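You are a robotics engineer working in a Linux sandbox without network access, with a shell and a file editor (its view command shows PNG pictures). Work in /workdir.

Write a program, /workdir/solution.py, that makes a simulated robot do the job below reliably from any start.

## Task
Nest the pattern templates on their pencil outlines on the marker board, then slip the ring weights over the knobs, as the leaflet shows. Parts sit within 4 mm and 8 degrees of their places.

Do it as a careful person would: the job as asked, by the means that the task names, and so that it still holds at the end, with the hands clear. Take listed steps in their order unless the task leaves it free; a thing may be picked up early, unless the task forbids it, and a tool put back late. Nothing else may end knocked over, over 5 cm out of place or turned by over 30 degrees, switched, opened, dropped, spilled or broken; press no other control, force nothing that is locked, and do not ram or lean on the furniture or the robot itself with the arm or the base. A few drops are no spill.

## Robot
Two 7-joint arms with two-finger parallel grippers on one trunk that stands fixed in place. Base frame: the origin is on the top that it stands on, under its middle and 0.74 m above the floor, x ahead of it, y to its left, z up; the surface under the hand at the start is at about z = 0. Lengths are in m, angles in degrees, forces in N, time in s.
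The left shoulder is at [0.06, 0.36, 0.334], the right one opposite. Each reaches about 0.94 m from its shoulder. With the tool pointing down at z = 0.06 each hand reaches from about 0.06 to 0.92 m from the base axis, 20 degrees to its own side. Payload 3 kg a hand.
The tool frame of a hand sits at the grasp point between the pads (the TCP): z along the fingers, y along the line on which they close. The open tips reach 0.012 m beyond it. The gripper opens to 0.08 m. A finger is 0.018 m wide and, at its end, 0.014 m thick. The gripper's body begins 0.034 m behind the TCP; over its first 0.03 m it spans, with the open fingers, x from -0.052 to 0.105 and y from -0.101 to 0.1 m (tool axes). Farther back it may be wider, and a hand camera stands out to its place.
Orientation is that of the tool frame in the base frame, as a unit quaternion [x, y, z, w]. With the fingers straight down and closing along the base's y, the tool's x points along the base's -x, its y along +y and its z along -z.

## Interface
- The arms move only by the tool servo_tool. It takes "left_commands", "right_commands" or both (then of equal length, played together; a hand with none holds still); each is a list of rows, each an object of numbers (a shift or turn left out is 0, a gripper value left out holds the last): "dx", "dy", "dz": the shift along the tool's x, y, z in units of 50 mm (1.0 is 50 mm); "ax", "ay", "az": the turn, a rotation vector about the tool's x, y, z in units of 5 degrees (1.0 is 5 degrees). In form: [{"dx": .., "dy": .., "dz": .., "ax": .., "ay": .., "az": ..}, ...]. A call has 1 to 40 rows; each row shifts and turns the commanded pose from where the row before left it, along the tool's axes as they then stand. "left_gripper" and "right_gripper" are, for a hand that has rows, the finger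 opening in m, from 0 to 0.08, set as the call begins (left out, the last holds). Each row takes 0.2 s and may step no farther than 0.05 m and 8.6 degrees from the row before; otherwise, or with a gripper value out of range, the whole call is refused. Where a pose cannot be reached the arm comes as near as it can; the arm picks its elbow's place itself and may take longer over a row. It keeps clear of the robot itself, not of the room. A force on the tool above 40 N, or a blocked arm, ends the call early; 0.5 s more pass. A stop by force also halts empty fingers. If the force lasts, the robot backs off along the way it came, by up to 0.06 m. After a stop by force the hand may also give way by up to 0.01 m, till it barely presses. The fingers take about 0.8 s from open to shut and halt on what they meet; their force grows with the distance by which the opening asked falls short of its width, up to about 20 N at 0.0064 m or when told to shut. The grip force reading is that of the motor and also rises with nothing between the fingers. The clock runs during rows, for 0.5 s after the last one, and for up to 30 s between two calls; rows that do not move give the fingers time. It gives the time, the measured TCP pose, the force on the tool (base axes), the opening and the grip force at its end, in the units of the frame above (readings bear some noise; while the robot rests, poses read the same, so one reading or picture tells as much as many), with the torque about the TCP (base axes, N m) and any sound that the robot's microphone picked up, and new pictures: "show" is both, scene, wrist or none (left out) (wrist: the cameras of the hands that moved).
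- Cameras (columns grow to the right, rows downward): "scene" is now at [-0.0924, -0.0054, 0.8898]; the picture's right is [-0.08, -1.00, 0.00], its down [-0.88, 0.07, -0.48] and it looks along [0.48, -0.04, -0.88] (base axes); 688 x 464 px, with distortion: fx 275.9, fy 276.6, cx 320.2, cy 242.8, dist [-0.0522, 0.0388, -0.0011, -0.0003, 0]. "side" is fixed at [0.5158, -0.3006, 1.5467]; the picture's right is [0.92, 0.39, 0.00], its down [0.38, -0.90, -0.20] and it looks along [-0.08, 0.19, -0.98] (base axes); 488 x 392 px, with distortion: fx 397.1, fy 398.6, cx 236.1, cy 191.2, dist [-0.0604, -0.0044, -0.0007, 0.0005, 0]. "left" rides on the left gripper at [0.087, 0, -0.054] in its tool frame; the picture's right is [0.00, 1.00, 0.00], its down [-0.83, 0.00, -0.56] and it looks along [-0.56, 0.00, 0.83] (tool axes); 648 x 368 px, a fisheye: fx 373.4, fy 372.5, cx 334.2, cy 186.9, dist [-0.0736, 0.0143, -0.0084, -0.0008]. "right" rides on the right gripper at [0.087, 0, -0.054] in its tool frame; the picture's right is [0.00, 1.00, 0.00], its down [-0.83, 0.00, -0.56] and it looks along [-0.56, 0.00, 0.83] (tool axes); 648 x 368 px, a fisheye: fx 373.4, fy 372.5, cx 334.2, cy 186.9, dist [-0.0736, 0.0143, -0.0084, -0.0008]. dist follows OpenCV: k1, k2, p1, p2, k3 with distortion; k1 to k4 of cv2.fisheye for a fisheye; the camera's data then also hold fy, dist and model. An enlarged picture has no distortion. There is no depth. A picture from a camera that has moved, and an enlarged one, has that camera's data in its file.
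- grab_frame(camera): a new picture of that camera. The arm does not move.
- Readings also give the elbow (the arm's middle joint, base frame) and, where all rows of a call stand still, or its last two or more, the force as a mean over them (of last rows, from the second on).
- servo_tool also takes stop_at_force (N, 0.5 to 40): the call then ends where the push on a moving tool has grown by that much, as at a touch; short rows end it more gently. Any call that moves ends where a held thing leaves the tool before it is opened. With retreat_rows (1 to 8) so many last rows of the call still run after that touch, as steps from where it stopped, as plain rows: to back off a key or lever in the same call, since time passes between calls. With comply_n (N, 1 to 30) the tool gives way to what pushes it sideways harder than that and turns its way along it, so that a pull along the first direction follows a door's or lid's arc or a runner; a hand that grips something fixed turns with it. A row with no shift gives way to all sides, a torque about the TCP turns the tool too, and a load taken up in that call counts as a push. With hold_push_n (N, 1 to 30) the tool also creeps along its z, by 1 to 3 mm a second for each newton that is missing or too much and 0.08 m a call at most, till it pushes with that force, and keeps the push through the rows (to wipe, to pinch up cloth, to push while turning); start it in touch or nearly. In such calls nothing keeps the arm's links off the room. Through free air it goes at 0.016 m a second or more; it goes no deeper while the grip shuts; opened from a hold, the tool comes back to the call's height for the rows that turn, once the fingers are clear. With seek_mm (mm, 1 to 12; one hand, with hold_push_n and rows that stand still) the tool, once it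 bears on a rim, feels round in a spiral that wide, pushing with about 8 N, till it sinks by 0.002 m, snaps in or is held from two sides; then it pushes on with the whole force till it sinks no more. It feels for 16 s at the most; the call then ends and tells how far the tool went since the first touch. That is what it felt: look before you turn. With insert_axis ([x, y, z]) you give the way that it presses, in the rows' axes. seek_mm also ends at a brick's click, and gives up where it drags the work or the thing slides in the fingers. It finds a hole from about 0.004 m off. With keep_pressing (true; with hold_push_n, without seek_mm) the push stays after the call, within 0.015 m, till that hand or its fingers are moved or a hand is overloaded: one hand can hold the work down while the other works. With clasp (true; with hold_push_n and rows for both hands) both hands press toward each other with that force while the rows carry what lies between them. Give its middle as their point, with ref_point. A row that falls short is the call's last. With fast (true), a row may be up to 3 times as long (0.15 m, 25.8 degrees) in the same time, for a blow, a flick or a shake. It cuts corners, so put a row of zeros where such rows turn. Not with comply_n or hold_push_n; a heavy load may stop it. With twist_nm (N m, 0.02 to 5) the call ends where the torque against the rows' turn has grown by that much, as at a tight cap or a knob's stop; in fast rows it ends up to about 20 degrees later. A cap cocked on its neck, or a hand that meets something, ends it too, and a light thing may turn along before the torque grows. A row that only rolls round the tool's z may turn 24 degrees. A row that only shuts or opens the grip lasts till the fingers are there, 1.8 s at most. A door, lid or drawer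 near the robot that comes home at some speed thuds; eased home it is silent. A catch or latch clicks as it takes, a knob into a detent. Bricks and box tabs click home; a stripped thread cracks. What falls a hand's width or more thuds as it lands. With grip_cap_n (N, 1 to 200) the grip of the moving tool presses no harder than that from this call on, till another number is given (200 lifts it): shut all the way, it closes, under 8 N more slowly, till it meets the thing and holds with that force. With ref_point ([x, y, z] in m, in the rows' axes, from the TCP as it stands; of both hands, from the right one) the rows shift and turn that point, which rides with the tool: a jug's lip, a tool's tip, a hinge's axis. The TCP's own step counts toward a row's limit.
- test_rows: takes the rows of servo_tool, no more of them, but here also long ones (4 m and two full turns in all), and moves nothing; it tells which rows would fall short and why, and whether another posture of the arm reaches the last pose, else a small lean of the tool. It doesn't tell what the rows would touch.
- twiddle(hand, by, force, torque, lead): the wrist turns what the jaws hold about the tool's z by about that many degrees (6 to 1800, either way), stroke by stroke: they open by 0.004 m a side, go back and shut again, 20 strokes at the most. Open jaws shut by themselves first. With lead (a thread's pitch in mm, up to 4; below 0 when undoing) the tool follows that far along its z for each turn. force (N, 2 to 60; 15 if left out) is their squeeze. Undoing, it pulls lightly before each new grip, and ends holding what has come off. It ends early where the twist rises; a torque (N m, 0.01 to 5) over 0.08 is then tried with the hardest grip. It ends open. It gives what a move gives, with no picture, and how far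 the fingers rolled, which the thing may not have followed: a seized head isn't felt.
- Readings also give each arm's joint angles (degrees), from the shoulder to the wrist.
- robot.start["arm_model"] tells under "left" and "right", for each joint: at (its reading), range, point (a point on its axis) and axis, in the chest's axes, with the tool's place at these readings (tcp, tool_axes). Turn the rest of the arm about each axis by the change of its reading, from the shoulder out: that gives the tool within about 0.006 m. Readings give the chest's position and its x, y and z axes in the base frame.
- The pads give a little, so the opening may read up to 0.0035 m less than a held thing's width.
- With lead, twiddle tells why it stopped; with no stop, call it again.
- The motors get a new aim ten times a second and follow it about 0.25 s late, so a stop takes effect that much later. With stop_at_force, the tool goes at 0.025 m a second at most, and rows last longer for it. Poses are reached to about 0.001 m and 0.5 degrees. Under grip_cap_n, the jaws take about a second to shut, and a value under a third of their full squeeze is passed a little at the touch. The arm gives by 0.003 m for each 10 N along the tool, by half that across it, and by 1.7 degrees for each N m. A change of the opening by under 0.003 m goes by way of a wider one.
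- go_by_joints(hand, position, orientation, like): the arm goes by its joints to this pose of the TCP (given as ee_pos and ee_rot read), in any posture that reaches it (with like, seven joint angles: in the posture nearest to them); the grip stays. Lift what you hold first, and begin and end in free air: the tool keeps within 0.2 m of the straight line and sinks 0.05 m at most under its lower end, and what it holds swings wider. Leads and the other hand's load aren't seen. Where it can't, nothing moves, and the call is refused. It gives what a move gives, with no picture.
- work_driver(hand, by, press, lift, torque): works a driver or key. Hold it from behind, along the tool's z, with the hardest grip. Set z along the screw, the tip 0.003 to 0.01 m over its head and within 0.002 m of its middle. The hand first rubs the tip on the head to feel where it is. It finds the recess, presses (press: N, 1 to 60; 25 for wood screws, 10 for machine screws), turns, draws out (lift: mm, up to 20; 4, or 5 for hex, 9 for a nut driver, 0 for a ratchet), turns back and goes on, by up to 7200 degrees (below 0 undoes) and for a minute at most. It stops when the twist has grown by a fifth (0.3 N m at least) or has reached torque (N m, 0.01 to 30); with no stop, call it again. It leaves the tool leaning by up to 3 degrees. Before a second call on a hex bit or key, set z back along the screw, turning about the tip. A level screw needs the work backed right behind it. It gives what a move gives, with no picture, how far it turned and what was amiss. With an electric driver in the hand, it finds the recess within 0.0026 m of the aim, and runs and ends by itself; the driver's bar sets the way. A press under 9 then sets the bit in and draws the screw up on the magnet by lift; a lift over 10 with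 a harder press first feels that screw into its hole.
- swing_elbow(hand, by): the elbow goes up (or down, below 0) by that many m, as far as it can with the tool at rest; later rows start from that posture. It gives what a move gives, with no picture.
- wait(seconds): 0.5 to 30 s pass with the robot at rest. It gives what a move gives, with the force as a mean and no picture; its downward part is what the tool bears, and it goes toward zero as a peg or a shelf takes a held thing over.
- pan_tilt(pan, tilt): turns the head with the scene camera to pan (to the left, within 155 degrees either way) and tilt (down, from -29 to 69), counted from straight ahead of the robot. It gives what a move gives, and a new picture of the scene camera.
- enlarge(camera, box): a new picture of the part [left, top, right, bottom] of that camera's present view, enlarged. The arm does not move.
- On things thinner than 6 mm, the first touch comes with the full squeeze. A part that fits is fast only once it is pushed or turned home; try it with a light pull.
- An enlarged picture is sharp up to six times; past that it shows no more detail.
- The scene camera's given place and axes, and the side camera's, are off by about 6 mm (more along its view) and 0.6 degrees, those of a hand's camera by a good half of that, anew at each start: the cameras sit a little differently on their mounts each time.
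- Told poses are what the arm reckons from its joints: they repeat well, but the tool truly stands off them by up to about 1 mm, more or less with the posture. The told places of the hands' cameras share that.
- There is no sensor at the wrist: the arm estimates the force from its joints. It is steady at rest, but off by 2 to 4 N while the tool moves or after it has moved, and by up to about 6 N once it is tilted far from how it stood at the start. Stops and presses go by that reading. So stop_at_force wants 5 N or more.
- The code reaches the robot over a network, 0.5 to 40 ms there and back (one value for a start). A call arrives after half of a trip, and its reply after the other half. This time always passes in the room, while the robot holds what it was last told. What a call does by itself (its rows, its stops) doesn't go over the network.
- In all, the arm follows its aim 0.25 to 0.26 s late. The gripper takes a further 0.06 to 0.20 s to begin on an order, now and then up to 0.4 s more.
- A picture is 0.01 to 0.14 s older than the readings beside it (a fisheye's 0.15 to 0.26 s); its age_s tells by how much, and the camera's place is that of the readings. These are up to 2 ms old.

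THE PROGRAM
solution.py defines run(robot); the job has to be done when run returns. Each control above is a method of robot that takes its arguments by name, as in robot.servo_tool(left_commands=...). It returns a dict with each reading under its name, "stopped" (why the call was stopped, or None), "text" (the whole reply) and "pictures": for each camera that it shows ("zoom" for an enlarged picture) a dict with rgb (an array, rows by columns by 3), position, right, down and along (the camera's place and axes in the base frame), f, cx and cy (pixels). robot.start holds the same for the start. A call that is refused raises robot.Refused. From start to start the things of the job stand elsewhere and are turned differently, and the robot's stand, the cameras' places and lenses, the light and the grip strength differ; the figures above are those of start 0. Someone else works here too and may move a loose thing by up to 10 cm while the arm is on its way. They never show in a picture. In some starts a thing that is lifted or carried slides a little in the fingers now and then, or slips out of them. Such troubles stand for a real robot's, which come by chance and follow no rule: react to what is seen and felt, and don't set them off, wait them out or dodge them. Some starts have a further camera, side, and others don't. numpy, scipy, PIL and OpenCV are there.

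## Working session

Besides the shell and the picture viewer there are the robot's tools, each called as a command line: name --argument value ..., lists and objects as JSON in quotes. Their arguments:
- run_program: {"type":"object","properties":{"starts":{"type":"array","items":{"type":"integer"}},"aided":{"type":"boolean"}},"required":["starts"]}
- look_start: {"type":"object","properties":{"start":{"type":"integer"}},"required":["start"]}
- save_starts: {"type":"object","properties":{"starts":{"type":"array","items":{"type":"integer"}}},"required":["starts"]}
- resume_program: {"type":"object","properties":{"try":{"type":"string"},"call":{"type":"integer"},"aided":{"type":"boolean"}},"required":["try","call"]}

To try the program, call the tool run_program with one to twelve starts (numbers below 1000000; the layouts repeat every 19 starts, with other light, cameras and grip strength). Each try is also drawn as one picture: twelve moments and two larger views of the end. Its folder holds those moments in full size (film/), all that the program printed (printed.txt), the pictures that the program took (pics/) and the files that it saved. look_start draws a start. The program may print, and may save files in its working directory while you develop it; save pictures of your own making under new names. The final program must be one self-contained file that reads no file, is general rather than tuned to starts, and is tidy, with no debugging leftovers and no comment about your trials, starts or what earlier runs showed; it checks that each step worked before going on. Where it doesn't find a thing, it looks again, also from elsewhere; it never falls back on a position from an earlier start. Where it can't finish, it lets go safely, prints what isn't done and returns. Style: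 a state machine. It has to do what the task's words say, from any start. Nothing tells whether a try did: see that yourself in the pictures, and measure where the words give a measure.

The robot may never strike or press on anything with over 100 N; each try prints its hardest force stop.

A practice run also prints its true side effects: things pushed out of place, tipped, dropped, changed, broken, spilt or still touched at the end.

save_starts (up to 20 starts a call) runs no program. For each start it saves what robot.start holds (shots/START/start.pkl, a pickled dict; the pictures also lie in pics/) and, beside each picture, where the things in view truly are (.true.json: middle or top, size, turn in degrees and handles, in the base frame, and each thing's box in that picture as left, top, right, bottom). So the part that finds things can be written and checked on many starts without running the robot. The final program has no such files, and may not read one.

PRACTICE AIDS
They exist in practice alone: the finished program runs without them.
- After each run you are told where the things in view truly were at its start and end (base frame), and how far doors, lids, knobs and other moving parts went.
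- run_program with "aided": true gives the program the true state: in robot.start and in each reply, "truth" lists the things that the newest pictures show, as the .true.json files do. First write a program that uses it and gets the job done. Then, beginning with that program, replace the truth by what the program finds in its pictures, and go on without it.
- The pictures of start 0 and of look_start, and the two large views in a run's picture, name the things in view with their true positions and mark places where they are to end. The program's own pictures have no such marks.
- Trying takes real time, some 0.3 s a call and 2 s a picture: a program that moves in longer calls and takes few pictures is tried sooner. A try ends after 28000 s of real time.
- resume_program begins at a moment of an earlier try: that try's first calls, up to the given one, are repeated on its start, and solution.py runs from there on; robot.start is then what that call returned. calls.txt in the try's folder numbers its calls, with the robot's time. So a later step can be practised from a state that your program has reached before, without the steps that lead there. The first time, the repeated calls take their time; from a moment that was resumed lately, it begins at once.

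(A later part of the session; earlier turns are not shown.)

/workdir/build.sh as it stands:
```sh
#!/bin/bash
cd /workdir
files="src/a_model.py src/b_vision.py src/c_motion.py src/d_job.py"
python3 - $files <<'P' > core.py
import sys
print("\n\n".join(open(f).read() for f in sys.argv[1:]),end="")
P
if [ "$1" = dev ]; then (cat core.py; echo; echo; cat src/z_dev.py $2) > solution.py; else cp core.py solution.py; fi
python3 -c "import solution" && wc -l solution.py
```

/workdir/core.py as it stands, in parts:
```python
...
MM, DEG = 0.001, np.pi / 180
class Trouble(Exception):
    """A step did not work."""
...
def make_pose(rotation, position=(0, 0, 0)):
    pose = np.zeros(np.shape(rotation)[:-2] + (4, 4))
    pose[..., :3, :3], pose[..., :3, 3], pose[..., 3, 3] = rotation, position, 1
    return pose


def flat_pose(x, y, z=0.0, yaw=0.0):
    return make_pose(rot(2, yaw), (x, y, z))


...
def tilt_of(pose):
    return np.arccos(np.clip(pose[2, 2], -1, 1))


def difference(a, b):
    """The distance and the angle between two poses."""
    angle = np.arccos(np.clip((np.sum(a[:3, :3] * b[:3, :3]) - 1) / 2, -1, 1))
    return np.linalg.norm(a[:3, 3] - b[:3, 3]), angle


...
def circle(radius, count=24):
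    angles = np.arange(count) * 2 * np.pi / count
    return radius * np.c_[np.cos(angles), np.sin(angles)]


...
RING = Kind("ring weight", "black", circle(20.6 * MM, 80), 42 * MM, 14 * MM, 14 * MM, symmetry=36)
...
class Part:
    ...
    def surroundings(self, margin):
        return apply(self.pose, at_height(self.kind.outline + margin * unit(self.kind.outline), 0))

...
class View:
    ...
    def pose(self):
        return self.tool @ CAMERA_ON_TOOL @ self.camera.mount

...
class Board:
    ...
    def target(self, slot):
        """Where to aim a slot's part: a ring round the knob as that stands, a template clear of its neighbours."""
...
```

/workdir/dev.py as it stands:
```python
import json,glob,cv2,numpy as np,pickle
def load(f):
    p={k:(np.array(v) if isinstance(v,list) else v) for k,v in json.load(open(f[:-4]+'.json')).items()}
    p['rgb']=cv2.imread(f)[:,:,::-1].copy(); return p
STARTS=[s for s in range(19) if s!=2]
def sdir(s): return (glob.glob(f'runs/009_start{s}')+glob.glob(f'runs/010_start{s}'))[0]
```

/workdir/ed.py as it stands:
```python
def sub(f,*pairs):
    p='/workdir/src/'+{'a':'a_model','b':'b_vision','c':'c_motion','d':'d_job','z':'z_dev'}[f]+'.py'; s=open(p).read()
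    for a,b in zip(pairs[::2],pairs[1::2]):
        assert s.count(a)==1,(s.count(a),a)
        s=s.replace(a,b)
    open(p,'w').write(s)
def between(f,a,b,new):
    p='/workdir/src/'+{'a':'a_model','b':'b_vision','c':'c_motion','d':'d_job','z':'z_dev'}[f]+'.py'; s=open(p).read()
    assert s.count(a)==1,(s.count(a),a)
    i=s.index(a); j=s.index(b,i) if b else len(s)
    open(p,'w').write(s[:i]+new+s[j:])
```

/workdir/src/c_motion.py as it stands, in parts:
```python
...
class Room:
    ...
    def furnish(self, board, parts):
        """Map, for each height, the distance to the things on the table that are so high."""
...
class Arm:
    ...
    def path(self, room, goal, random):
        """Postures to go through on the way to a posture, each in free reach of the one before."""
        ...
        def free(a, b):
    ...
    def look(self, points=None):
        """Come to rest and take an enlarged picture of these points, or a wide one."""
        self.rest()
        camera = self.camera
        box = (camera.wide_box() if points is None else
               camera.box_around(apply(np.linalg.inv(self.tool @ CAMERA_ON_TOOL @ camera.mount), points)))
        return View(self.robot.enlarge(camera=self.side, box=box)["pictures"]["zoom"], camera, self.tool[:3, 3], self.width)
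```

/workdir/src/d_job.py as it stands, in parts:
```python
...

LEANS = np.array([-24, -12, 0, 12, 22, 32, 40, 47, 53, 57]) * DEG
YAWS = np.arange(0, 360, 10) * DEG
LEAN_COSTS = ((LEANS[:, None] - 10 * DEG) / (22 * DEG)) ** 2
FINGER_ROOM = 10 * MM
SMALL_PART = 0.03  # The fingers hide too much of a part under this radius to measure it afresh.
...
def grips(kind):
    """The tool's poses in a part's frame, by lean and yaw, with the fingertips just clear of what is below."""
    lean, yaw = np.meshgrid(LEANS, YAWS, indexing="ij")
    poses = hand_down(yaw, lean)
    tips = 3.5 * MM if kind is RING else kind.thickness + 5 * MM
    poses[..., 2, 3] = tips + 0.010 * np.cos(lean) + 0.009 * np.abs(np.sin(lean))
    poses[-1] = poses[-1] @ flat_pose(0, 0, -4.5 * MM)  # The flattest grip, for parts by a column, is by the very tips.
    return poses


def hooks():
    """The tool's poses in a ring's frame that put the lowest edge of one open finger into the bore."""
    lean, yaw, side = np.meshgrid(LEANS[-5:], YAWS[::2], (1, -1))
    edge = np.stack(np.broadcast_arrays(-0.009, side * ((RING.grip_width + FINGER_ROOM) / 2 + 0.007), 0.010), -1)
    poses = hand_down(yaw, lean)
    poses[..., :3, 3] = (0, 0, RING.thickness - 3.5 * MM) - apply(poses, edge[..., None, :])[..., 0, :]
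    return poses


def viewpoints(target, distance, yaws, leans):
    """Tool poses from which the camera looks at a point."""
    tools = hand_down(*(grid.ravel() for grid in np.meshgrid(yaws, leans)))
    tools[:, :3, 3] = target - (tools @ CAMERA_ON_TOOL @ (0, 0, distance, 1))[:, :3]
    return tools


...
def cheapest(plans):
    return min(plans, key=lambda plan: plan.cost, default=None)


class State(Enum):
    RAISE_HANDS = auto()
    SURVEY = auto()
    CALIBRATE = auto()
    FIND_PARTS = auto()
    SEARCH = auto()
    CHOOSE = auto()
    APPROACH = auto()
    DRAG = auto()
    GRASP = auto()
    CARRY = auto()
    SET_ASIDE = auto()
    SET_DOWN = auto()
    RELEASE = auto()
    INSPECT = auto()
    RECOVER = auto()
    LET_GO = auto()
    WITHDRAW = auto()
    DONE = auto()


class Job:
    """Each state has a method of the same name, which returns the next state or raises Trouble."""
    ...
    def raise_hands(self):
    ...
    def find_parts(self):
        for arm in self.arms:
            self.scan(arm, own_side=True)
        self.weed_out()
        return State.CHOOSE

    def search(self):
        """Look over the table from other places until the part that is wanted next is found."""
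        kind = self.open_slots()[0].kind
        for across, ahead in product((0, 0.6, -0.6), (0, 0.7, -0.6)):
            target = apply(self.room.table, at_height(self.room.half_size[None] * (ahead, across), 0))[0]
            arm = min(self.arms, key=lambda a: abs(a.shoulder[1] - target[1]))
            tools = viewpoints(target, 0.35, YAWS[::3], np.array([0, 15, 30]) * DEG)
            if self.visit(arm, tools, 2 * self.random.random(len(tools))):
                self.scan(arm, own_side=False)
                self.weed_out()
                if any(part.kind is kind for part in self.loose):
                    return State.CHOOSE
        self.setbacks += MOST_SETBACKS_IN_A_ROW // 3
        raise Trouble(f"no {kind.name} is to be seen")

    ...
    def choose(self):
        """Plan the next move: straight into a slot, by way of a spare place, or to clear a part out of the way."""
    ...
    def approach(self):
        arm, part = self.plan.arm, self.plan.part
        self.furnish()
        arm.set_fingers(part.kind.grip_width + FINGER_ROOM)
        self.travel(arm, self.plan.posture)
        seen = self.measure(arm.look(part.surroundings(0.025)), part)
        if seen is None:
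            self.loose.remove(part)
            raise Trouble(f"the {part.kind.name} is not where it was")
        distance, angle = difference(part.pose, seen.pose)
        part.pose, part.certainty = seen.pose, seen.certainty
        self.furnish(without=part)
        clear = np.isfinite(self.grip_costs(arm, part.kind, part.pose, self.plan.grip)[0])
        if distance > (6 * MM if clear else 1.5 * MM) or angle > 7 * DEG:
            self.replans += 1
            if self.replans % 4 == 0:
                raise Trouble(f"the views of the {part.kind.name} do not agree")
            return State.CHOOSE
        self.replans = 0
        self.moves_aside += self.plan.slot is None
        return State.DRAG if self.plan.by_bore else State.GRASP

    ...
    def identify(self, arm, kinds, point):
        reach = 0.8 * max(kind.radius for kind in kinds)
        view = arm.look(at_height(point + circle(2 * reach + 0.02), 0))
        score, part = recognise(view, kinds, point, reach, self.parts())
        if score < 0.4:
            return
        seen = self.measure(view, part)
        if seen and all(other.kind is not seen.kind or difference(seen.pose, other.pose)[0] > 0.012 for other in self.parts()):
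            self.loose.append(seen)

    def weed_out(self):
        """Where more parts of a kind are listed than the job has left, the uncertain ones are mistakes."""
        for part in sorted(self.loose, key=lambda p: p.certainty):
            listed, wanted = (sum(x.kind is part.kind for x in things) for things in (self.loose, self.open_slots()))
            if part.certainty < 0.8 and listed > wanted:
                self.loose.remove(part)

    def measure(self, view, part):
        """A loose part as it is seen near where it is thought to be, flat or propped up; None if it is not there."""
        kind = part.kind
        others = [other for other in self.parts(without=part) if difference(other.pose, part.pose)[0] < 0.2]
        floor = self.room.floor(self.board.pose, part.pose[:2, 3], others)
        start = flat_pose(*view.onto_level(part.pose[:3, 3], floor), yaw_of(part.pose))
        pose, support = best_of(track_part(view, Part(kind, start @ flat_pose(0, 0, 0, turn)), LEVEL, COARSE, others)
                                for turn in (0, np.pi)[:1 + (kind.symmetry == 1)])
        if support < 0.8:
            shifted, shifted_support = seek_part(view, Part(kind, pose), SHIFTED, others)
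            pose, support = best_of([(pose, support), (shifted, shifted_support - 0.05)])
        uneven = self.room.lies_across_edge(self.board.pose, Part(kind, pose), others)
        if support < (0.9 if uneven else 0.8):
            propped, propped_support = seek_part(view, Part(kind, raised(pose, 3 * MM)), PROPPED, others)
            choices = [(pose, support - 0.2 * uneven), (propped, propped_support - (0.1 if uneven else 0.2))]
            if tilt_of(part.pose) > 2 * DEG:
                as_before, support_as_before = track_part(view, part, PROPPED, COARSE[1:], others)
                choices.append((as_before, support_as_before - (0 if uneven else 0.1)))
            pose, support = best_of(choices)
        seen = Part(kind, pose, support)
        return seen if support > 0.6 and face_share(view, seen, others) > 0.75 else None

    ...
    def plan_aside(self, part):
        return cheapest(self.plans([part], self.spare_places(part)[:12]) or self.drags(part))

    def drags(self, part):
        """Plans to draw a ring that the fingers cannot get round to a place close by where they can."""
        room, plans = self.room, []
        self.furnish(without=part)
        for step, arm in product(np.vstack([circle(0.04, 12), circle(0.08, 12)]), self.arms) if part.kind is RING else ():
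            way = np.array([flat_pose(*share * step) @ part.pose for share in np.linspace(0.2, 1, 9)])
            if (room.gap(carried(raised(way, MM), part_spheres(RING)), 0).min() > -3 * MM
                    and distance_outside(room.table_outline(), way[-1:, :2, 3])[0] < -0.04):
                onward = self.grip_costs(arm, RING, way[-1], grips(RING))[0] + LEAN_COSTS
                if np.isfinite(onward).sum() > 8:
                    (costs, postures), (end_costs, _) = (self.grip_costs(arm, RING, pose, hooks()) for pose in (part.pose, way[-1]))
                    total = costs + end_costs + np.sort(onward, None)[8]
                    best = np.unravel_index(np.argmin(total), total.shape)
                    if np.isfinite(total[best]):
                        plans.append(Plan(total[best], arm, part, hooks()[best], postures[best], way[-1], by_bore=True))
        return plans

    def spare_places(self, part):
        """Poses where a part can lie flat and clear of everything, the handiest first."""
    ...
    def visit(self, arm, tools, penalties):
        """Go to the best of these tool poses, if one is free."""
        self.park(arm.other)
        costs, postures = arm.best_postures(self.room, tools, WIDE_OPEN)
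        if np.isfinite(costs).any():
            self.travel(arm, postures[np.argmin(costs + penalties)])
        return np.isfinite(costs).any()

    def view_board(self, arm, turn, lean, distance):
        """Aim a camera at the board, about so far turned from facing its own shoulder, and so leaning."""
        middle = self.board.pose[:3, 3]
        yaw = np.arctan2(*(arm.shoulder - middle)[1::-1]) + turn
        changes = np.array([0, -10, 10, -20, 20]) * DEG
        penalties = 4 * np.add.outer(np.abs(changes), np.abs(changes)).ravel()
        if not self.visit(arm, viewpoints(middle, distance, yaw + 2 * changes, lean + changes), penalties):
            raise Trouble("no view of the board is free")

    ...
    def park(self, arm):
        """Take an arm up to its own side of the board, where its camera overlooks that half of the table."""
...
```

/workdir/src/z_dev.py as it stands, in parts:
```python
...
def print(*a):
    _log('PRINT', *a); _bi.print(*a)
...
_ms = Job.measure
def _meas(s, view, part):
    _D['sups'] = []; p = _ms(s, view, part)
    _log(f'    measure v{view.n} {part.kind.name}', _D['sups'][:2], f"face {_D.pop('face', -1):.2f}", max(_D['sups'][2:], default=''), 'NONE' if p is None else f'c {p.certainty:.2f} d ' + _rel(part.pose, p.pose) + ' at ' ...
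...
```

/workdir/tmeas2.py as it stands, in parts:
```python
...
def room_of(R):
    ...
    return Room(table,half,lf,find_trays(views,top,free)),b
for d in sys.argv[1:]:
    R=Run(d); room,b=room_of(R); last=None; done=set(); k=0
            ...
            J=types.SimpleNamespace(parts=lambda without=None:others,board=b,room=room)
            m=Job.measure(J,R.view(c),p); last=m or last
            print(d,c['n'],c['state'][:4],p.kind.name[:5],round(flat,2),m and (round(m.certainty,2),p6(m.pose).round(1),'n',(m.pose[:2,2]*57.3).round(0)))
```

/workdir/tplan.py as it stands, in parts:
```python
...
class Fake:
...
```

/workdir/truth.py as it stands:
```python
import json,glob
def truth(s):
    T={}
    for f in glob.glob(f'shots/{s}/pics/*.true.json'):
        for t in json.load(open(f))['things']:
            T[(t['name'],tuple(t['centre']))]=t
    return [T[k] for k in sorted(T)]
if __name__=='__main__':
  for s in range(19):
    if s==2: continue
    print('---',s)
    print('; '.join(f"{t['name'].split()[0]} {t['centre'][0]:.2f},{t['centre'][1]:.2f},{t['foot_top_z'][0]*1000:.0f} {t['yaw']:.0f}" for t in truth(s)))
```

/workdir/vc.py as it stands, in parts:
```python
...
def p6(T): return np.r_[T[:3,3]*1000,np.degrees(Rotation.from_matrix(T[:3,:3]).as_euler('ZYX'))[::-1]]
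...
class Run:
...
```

View /tmp/a.png

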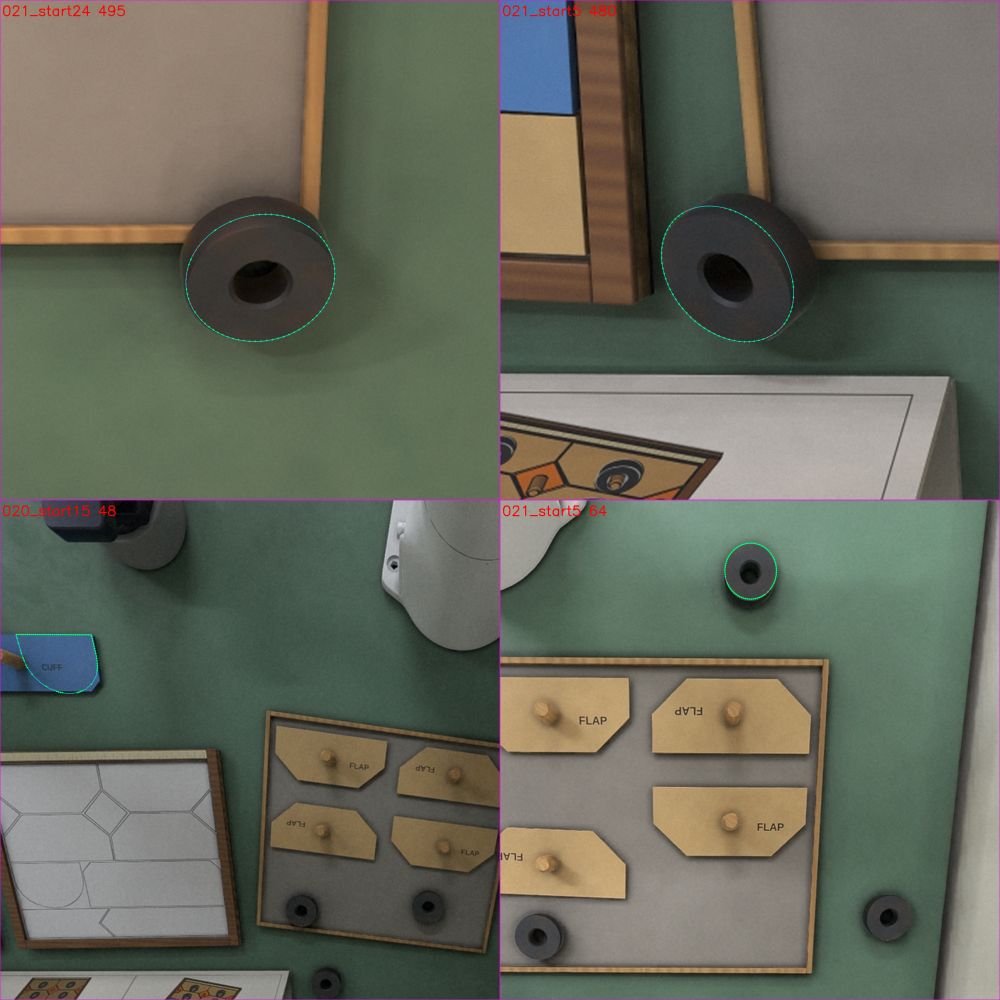

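```bash
cd /workdir && cat > /tmp/e.py <<'E'
import sys; sys.path.insert(0,'/workdir')
from ed import *
sub('d','''LEANS = np.array([-24, -12, 0, 12, 22, 32, 40, 47, 53, 57]) * DEG
YAWS = np.arange(0, 360, 10) * DEG
LEAN_COSTS = ((LEANS[:, None] - 10 * DEG) / (22 * DEG)) ** 2
''','''LEANS = np.array([-24, -12, 0, 12, 22, 32, 40, 47, 53, -20, 0, 20, 40, 57]) * DEG
BY_TIPS = np.arange(len(LEANS)) > 8  # The last grips are by the very tips, for parts by a rim or a column.
YAWS = np.arange(0, 360, 10) * DEG
LEAN_COSTS = (((LEANS - 10 * DEG) / (22 * DEG)) ** 2 + 3 * BY_TIPS)[:, None]
''',
'''    poses[-1] = poses[-1] @ flat_pose(0, 0, -4.5 * MM)  # The flattest grip, for parts by a column, is by the very tips.
''','''    poses[BY_TIPS] = poses[BY_TIPS] @ flat_pose(0, 0, -4.5 * MM)
''',
'np.meshgrid(LEANS[-5:], YAWS[::2], (1, -1))','np.meshgrid(np.unique(LEANS)[-5:], YAWS[::2], (1, -1))',
'''    SEARCH = auto()
''','''    EXAMINE = auto()
    SEARCH = auto()
''',
'''        self.weed_out()
        return State.CHOOSE

    def search''','''        self.weed_out()
        return State.EXAMINE if self.setbacks else State.CHOOSE

    def examine(self):
        """Look again, from close by, at the parts that were not made out well."""
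        for part in [part for part in self.loose if part.certainty < 0.85]:
            arm = self.view_point(part.pose[:3, 3], 0.25)
            if arm:
                self.look_again(arm, part)
        return State.CHOOSE

    def search''',
'''            arm = min(self.arms, key=lambda a: abs(a.shoulder[1] - target[1]))
            tools = viewpoints(target, 0.35, YAWS[::3], np.array([0, 15, 30]) * DEG)
            if self.visit(arm, tools, 2 * self.random.random(len(tools))):
''','''            arm = self.view_point(target, 0.35)
            if arm:
''',
'''                if any(part.kind is kind for part in self.loose):
                    return State.CHOOSE''','''                if any(part.kind is kind for part in self.loose):
                    return State.EXAMINE''',
'''        seen = self.measure(arm.look(part.surroundings(0.025)), part)
        if seen is None:
            self.loose.remove(part)
            raise Trouble(f"the {part.kind.name} is not where it was")
        distance, angle = difference(part.pose, seen.pose)
        part.pose, part.certainty = seen.pose, seen.certainty
''','''        planned_for = part.pose
        if not self.look_again(arm, part):
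            raise Trouble(f"the {part.kind.name} is not where it was")
        distance, angle = difference(planned_for, part.pose)
''',
'''        seen = self.measure(view, part)
        if seen and all(''','''        seen = self.measure(view, part, max(1.35 - score, 0.45))
        if seen and all(''',
'''    def measure(self, view, part):
''','''    def look_again(self, arm, part):
        """Measure a listed part afresh; tells whether it is still there, and strikes it off if not."""
        seen = self.measure(arm.look(part.surroundings(0.025)), part, 0.6)
        if seen:
            part.pose, part.certainty = seen.pose, seen.certainty
        else:
            self.loose.remove(part)
        return seen is not None

    def measure(self, view, part, least_support):
''',
'return seen if support > 0.6 and face','return seen if support > least_support and face',
'''        for step, arm in product(np.vstack([circle(0.04, 12), circle(0.08, 12)]), self.arms) if part.kind is RING else ():
''','''        for step, arm in product(np.vstack([circle(0.04, 12), circle(0.08, 12)]), self.arms):
''',
'''        return cheapest(self.plans([part], self.spare_places(part)[:12]) or self.drags(part))
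''','''        plans = self.plans([part], self.spare_places(part)[:12])
        if not plans and part.kind is RING and tilt_of(part.pose) < 10 * DEG:
            plans = self.drags(part)
        return cheapest(plans)
''',
'''    def view_board(self''','''    def view_point(self, target, distance):
        """Aim the nearer camera at a point from some side; gives its arm, or None if no view is free."""
        arm = min(self.arms, key=lambda a: abs(a.shoulder[1] - target[1]))
        tools = viewpoints(target, distance, YAWS[::3], np.array([0, 15, 30]) * DEG)
        return arm if self.visit(arm, tools, 2 * self.random.random(len(tools))) else None

    def view_board(self''')
sub('z','def _meas(s, view, part):','def _meas(s, view, part, least):','_ms(s, view, part)','_ms(s, view, part, least)')
E
python3 /tmp/e.py && sed -i 's/Job.measure(J,R.view(c),p)/Job.measure(J,R.view(c),p,.6)/' tmeas2.py && ./build.sh && cat thard.py | head -40; cat tplan.py | head -50
```

```text
1833 solution.py
from tplan import *
import core
core.COLUMN_RADIUS=float(sys.argv[1])
for s,xy in((4,(.104,-.468)),(12,(.171,-.419)),(14,(.139,-.449)),(14,(.17,-.298)),(17,(.1,-.244)),(13,(.119,-.468)),(0,(.174,-.426)),(6,(.075,-.234)),(5,(.106,-.229)),(18,(.137,-.233))):
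    J=setup(s); J.raise_hands(); J.parked=set(); J.furnish()
    for a in J.arms: J.park(a)
    p=min(J.loose,key=lambda p:np.linalg.norm(p.pose[:2,3]-xy)); arm=J.arms[1]
    order=[sl.kind for sl in J.board.slots]; J.loose=[x for x in J.loose if order.index(x.kind)>=order.index(p.kind)]
    print('==',s,p.kind.name,p.pose[:3,3],'r',np.linalg.norm(p.pose[:2,3]-arm.shoulder[:2]).round(3),'near',[(x.kind.name[:4],round(difference(x.pose,p.pose)[0],3)) for x in J.loose if x is not p and difference(x.pose,p.pose)[0]<.16],'tray',min(distance_outside(t,[p.pose[:2,3]])[0] for t in J.room.trays).round(3))
    J.furnish(without=p)
    for arm in J.arms:
        c,q=J.grip_costs(arm,p.kind,p.pose)
        print('  ',arm.side,[(round(LEANS[i]/DEG),int(np.isfinite(c[i]).sum()),round(float(c[i].min()),1)) for i in range(len(LEANS)) if np.isfinite(c[i]).any()])
print(np.degrees(arm.lowest),np.degrees(arm.highest))
# offline planning test on true layouts
import sys,time,os
from core import *
from dev import *
from truth import truth
np.set_printoptions(precision=3,suppress=True,linewidth=170)
class Fake:
    class Refused(Exception): pass
def room_of(s,d):
    f=f'/tmp/room{s}.pkl'
    if not os.path.exists(f):
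        cams={k:Camera(d['pictures'][k]) for k in('left','right')}
        V=[View(load(f'{sdir(s)}/pics/00{i}_zoom.png'),cams[k],.08) for i,k in((3,'left'),(4,'right'))]
        top=TopView(V,(.35,0),.9,.004)
        table,half=find_table(top); on=top.inside(apply(table,at_height(rectangle(*half),0)))
        b=find_board(top,on); free=on&~top.inside(apply(b,at_height(BOARD_OUTSIDE,0)))
        L=find_leaflet(V,top,table,free); free&=~top.inside(apply(L,at_height(LEAFLET_FOOT,0)))
        R=Room(table,half,L,find_trays(V,top,free))
        t2=TopView(V[1:],(.35,-.3),.5,.0025,flat_pose(0,0,.01),[R.leaflet_corners()])
        rings=[b.mean(0) for b in t2.blobs((t2.colour('black')>.5)&t2.inside(R.table_outline())&(R.fixtures_gap(at_height(t2.points,0))>0.01)&(t2.points[...,1]<table[1,3]),.025)]
        pickle.dump((table,half,L,R.trays,rings),open(f,'wb'))
    *a,rings=pickle.load(open(f,'rb'))
    return Room(*a),rings
def setup(s):
    r=Fake(); r.start=d=pickle.load(open(f'shots/{s}/start.pkl','rb'))
    J=Job(r); J.room,rings=room_of(s,d)
    for t in truth(s):
        P=flat_pose(*t['centre'][:2],t['foot_top_z'][0],t['yaw']*DEG)
        if 'marker' in t['name']: J.board.pose=P; continue
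        k=[k for k in KINDS if t['name'].startswith(k.name)][0]
        J.loose.append(Part(k,P@flat_pose({VENT:.0045,TAB:.001}.get(k,0),0)))
    for p in rings:
        if all(np.linalg.norm(x.pose[:2,3]-p)>.04 for x in J.loose) and sum(x.kind is RING for x in J.loose)<5 and np.hypot(*p)>.09: J.loose.append(Part(RING,flat_pose(*p,J.room.floor(J.board.pose,p))))
    return J
hops=[]
def go(s,q): s.posture=np.array(q); s.tool=s.frames(s.posture)[-1]; hops.append(s.tool[2,3])
Arm.go=go
Arm.set_fingers=lambda s,w: setattr(s,'width',w)
Arm.servo=lambda s,*a,**k: None
if __name__=='__main__':
  for s in map(int,sys.argv[1:]):
    J=setup(s); J.raise_hands(); J.parked=set(); J.furnish()
    for a in J.arms: J.park(a)
    print('=== start',s,[np.degrees(a.posture).round() for a in J.arms],[a.tool[:3,3] for a in J.arms])
    for it in range(25):
        t0=time.time(); hops.clear()
        try:
            st=J.choose()
            if st is State.SEARCH: print('missing',J.open_slots()[0].kind.name); sl=J.open_slots()[0]; sl.seat=sl.pose; continue
            if st is not State.APPROACH: break
```

```bash
cd /workdir && grep -n "def examine\|def look_again\|BY_TIPS\|def view_point\|lies_across_edge" src/*.py && sed -n 50,80p tplan.py && ls runs | tail -3
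```

```text
src/c_motion.py:114:    def lies_across_edge(self, board, part, others):
src/d_job.py:4:BY_TIPS = np.arange(len(LEANS)) > 8  # The last grips are by the very tips, for parts by a rim or a column.
src/d_job.py:6:LEAN_COSTS = (((LEANS - 10 * DEG) / (22 * DEG)) ** 2 + 3 * BY_TIPS)[:, None]
src/d_job.py:18:    poses[BY_TIPS] = poses[BY_TIPS] @ flat_pose(0, 0, -4.5 * MM)
src/d_job.py:164:    def examine(self):
src/d_job.py:435:    def look_again(self, arm, part):
src/d_job.py:455:        uneven = self.room.lies_across_edge(self.board.pose, Part(kind, pose), others)
src/d_job.py:630:    def view_point(self, target, distance):
            if st is not State.APPROACH: break
            p=J.plan; t1=time.time()
            J.furnish(); p.arm.width=p.part.kind.grip_width+FINGER_ROOM; J.travel(p.arm,p.posture); h1=list(hops); hops.clear()
            p.arm.width=p.part.kind.grip_width; J.hold(np.linalg.inv(p.grip)); J.carry(); J.hold(None)
            if p.cost>3 or not p.slot or max(hops)>.16 or time.time()-t0>8 or len(sys.argv)==2:
                print(f'{p.part.kind.name[:7]:8}{p.arm.side[0]} {p.part.pose[:2,3]} cost {p.cost:.1f} lean {np.degrees(np.arcsin(p.grip[2,0])):.0f}','slot' if p.slot else f'SPARE {p.goal[:2,3]}',np.degrees(p.posture).round().astype(int),np.degrees(p.arm.posture).round().astype(int),len(h1),np.array(hops).round(2),f'{t1-t0:.1f} {time.time()-t1:.1f}')
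            if p.slot: p.slot.seat=p.slot.pose; J.loose.remove(p.part)
            else: p.part.pose=p.goal
        except Trouble as e:
            sl=J.open_slots()[0]; print('TROUBLE',e,[x.pose[:2,3] for x in J.loose if x.kind is sl.kind]); sl.seat=sl.pose
            if J.plan: J.hold(None)
021_start31
021_start5
021_start6
```

```bash
cd /workdir && sed -i 's/^for d in sys.argv\[1:\]:/for d in sys.argv[1:] if __name__=="__main__" else ():/' tmeas2.py && cat > /tmp/t.py <<'E'
import sys; sys.path.insert(0,'/workdir')
from tmeas2 import *
import tplan,time
R=Run('021_5'); room,b=room_of(R)
r=tplan.Fake(); r.start=R.start
J=Job(r); J.room=room; J.board.pose=b.pose
for s in J.board.slots[:-1]: s.seat=s.pose
J.raise_hands(); J.parked=set(); J.furnish()
for a in J.arms: J.park(a)
for p in ([449.7,336.6,6.9,16.3,14.6,1.5],[449.8,337,9.4,19.6,15.3,1.6],[449.1,339.1,10.6,14.7,8.3,3.5]):
    T=make_pose(Rotation.from_euler('ZYX',p[:2:-1],degrees=True).as_matrix(),np.array(p[:3])/1000)
    J.loose=[Part(RING,T)]; t=time.time()
    J.choose(); q=J.plan; print(q.arm.side,q.cost,p6(q.grip),q.slot is not None,q.by_bore,np.degrees(q.posture),time.time()-t)
E
python3 /tmp/t.py; (timeout 500 python3 tplan.py 4 12 14 > /tmp/p1.txt &  timeout 500 python3 tplan.py 5 6 18 > /tmp/p2.txt; wait); cut -c1-190 /tmp/p1.txt /tmp/p2.txt | grep -v "^==="
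```

```text
left 17.579734291342177 [  -2.426    2.891   18.945 -180.     -57.     -50.   ] True False [-53.409  17.985  53.542 151.834 104.295  14.649  23.899] 9.739337921142578
right 12.380747287364379 [ -2.216   1.859  20.393 180.    -40.    -40.   ] True False [ 59.307  70.621  10.024  44.678 -28.1    67.374 -63.167] 11.193032503128052
right 6.695287288855721 [ -1.179   0.989  20.204 180.    -20.    -40.   ] True False [ 64.418  64.287  -5.047  56.761  -0.722  54.202 -78.611] 9.301505327224731
vent gu r [ 0.104 -0.468] cost 10.4 lean 53 SPARE [ 0.497 -0.435] [-78   4   8 170   0  59   1] [-21  29  -4 125  46  71  22] 2 [0.08 0.08] 10.0 0.5
pocket  r [0.164 0.227] cost 4.6 lean -24 slot [ 36  39  40 125  -7  13 -60] [  31   20    8  133  -11   51 -185] 2 [0.08 0.08 0.07] 13.0 2.3
missing ring weight
missing vent gusset
sleeve  r [ 0.171 -0.419] cost 11.0 lean 53 SPARE [ 0.485 -0.533] [-53   6  30 168 -10  60   2] [ -3  25  -4 132 -61  60 -26] 2 [0.08 0.08] 7.4 0.4
ring we l [0.281 0.465] cost 6.6 lean 47 SPARE [0.421 0.295] [ 17   7 -21 164 -49  51 -12] [ 10  26   0 127   0  74   0] 2 [0.07 0.07] 10.3 0.5
vent gu r [ 0.139 -0.449] cost 10.2 lean 53 slot [-13   4 -20 171 -12  58  -3] [ 40  29   3 124  48  68  26] 2 [0.08 0.08] 15.5 0.4
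vent gu r [ 0.17  -0.298] cost 10.6 lean 57 slot [ 41   8   0 166 -11  63  -1] [ 10  13  -6 155  58  64  11] 1 [0.08] 9.6 0.2
pocket  l [0.156 0.221] cost 6.3 lean 47 SPARE [0.397 0.314] [ 39   5  14 165   0  58   2] [ 19  23 -13 133   9  72  -2] 1 [0.08] 9.8 0.2
ring we l [0.371 0.472] cost 4.6 lean 40 slot [ 15  11 -20 154 -48  45 -22] [47 42 -2 96 12 81 11] 2 [0.07 0.07] 8.3 0.3
vent gu r [ 0.568 -0.204] cost 3.4 lean 32 slot [ 37  26 -14 128 -49  35 -51] [57 55 11 73 18 72 48] 3 [0.11 0.08] 2.1 1.6
vent gu r [ 0.218 -0.305] cost 4.1 lean 47 slot [ 38   5 -16 165   0  58  -2] [ 57  35   3 109   0  83   3] 2 [0.08] 1.8 0.5
pocket  l [0.225 0.418] cost 6.7 lean 47 SPARE [0.321 0.529] [-22   5   3 164   0  58   0] [-46  19  11 139   0  69   5] 1 [0.08] 13.2 0.2
zip gua r [ 0.106 -0.229] cost 7.9 lean 53 SPARE [ 0.251 -0.02 ] [ 84   7 -20 166  10  61  -1] [ 43  23   1 135  44  67  19] 3 [0.08 0.08] 11.2 0.5
ring we l [0.119 0.585] cost 3.3 lean 32 slot [-79   1  11 166 -24  43  -9] [ 18   3  16 164   0  45   1] 3 [0.07] 2.5 0.3
ring we l [0.396 0.719] cost 4.7 lean -12 slot [-22  21 -23 141 -12  14  78] [  36    9   10  155   11   26 -157] 2 [0.08 0.07] 7.4 1.0
missing ring weight
pocket  l [0.275 0.368] cost 5.2 lean 40 slot [ -4   3  -9 164  22  52   7] [ 66  16  -4 144 -59  46 -29] 1 [0.09 0.08] 9.1 0.5
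zip gua r [ 0.075 -0.234] cost 11.4 lean 53 slot [ 49   6  28 168   1  60   4] [  9  28  26 132  62  47  32] 3 [0.09 0.08] 16.0 1.0
missing ring weight
pocket  l [0.275 0.368] cost 3.2 lean 40 slot [  1   4  -9 162  11  54   3] [ 34   7  15 158 -21  55  -6] 1 [0.08] 2.1 0.2
vent gu l [ 0.09  -0.104] cost 3.7 lean 32 slot [ 38  28  39 133  14  43  47] [ -5   1  56 165  12  46   7] 3 [0.08] 0.9 0.4
zip gua l [ 0.284 -0.333] cost 4.0 lean 32 slot [38 57 36 87  4 40 91] [ 63  12  -5 148  11  52   5] 2 [0.09 0.08] 1.2 1.2
sleeve  r [ 0.137 -0.233] cost 7.1 lean 53 SPARE [ 0.358 -0.159] [ 62   7 -11 165  10  61   0] [ 28  28   5 124   0  80   3] 2 [0.08] 9.5 0.2
ring we l [0.385 0.662] cost 4.0 lean -12 slot [ -1  19 -36 149  -2  12  80] [ 92  17 -41 152  -2  16 100] 2 [0.07 0.07] 0.7 0.5
```

```bash
cd /workdir && ./build.sh dev && cp core.py keep/core_022.py
```

```text
1942 solution.py
```

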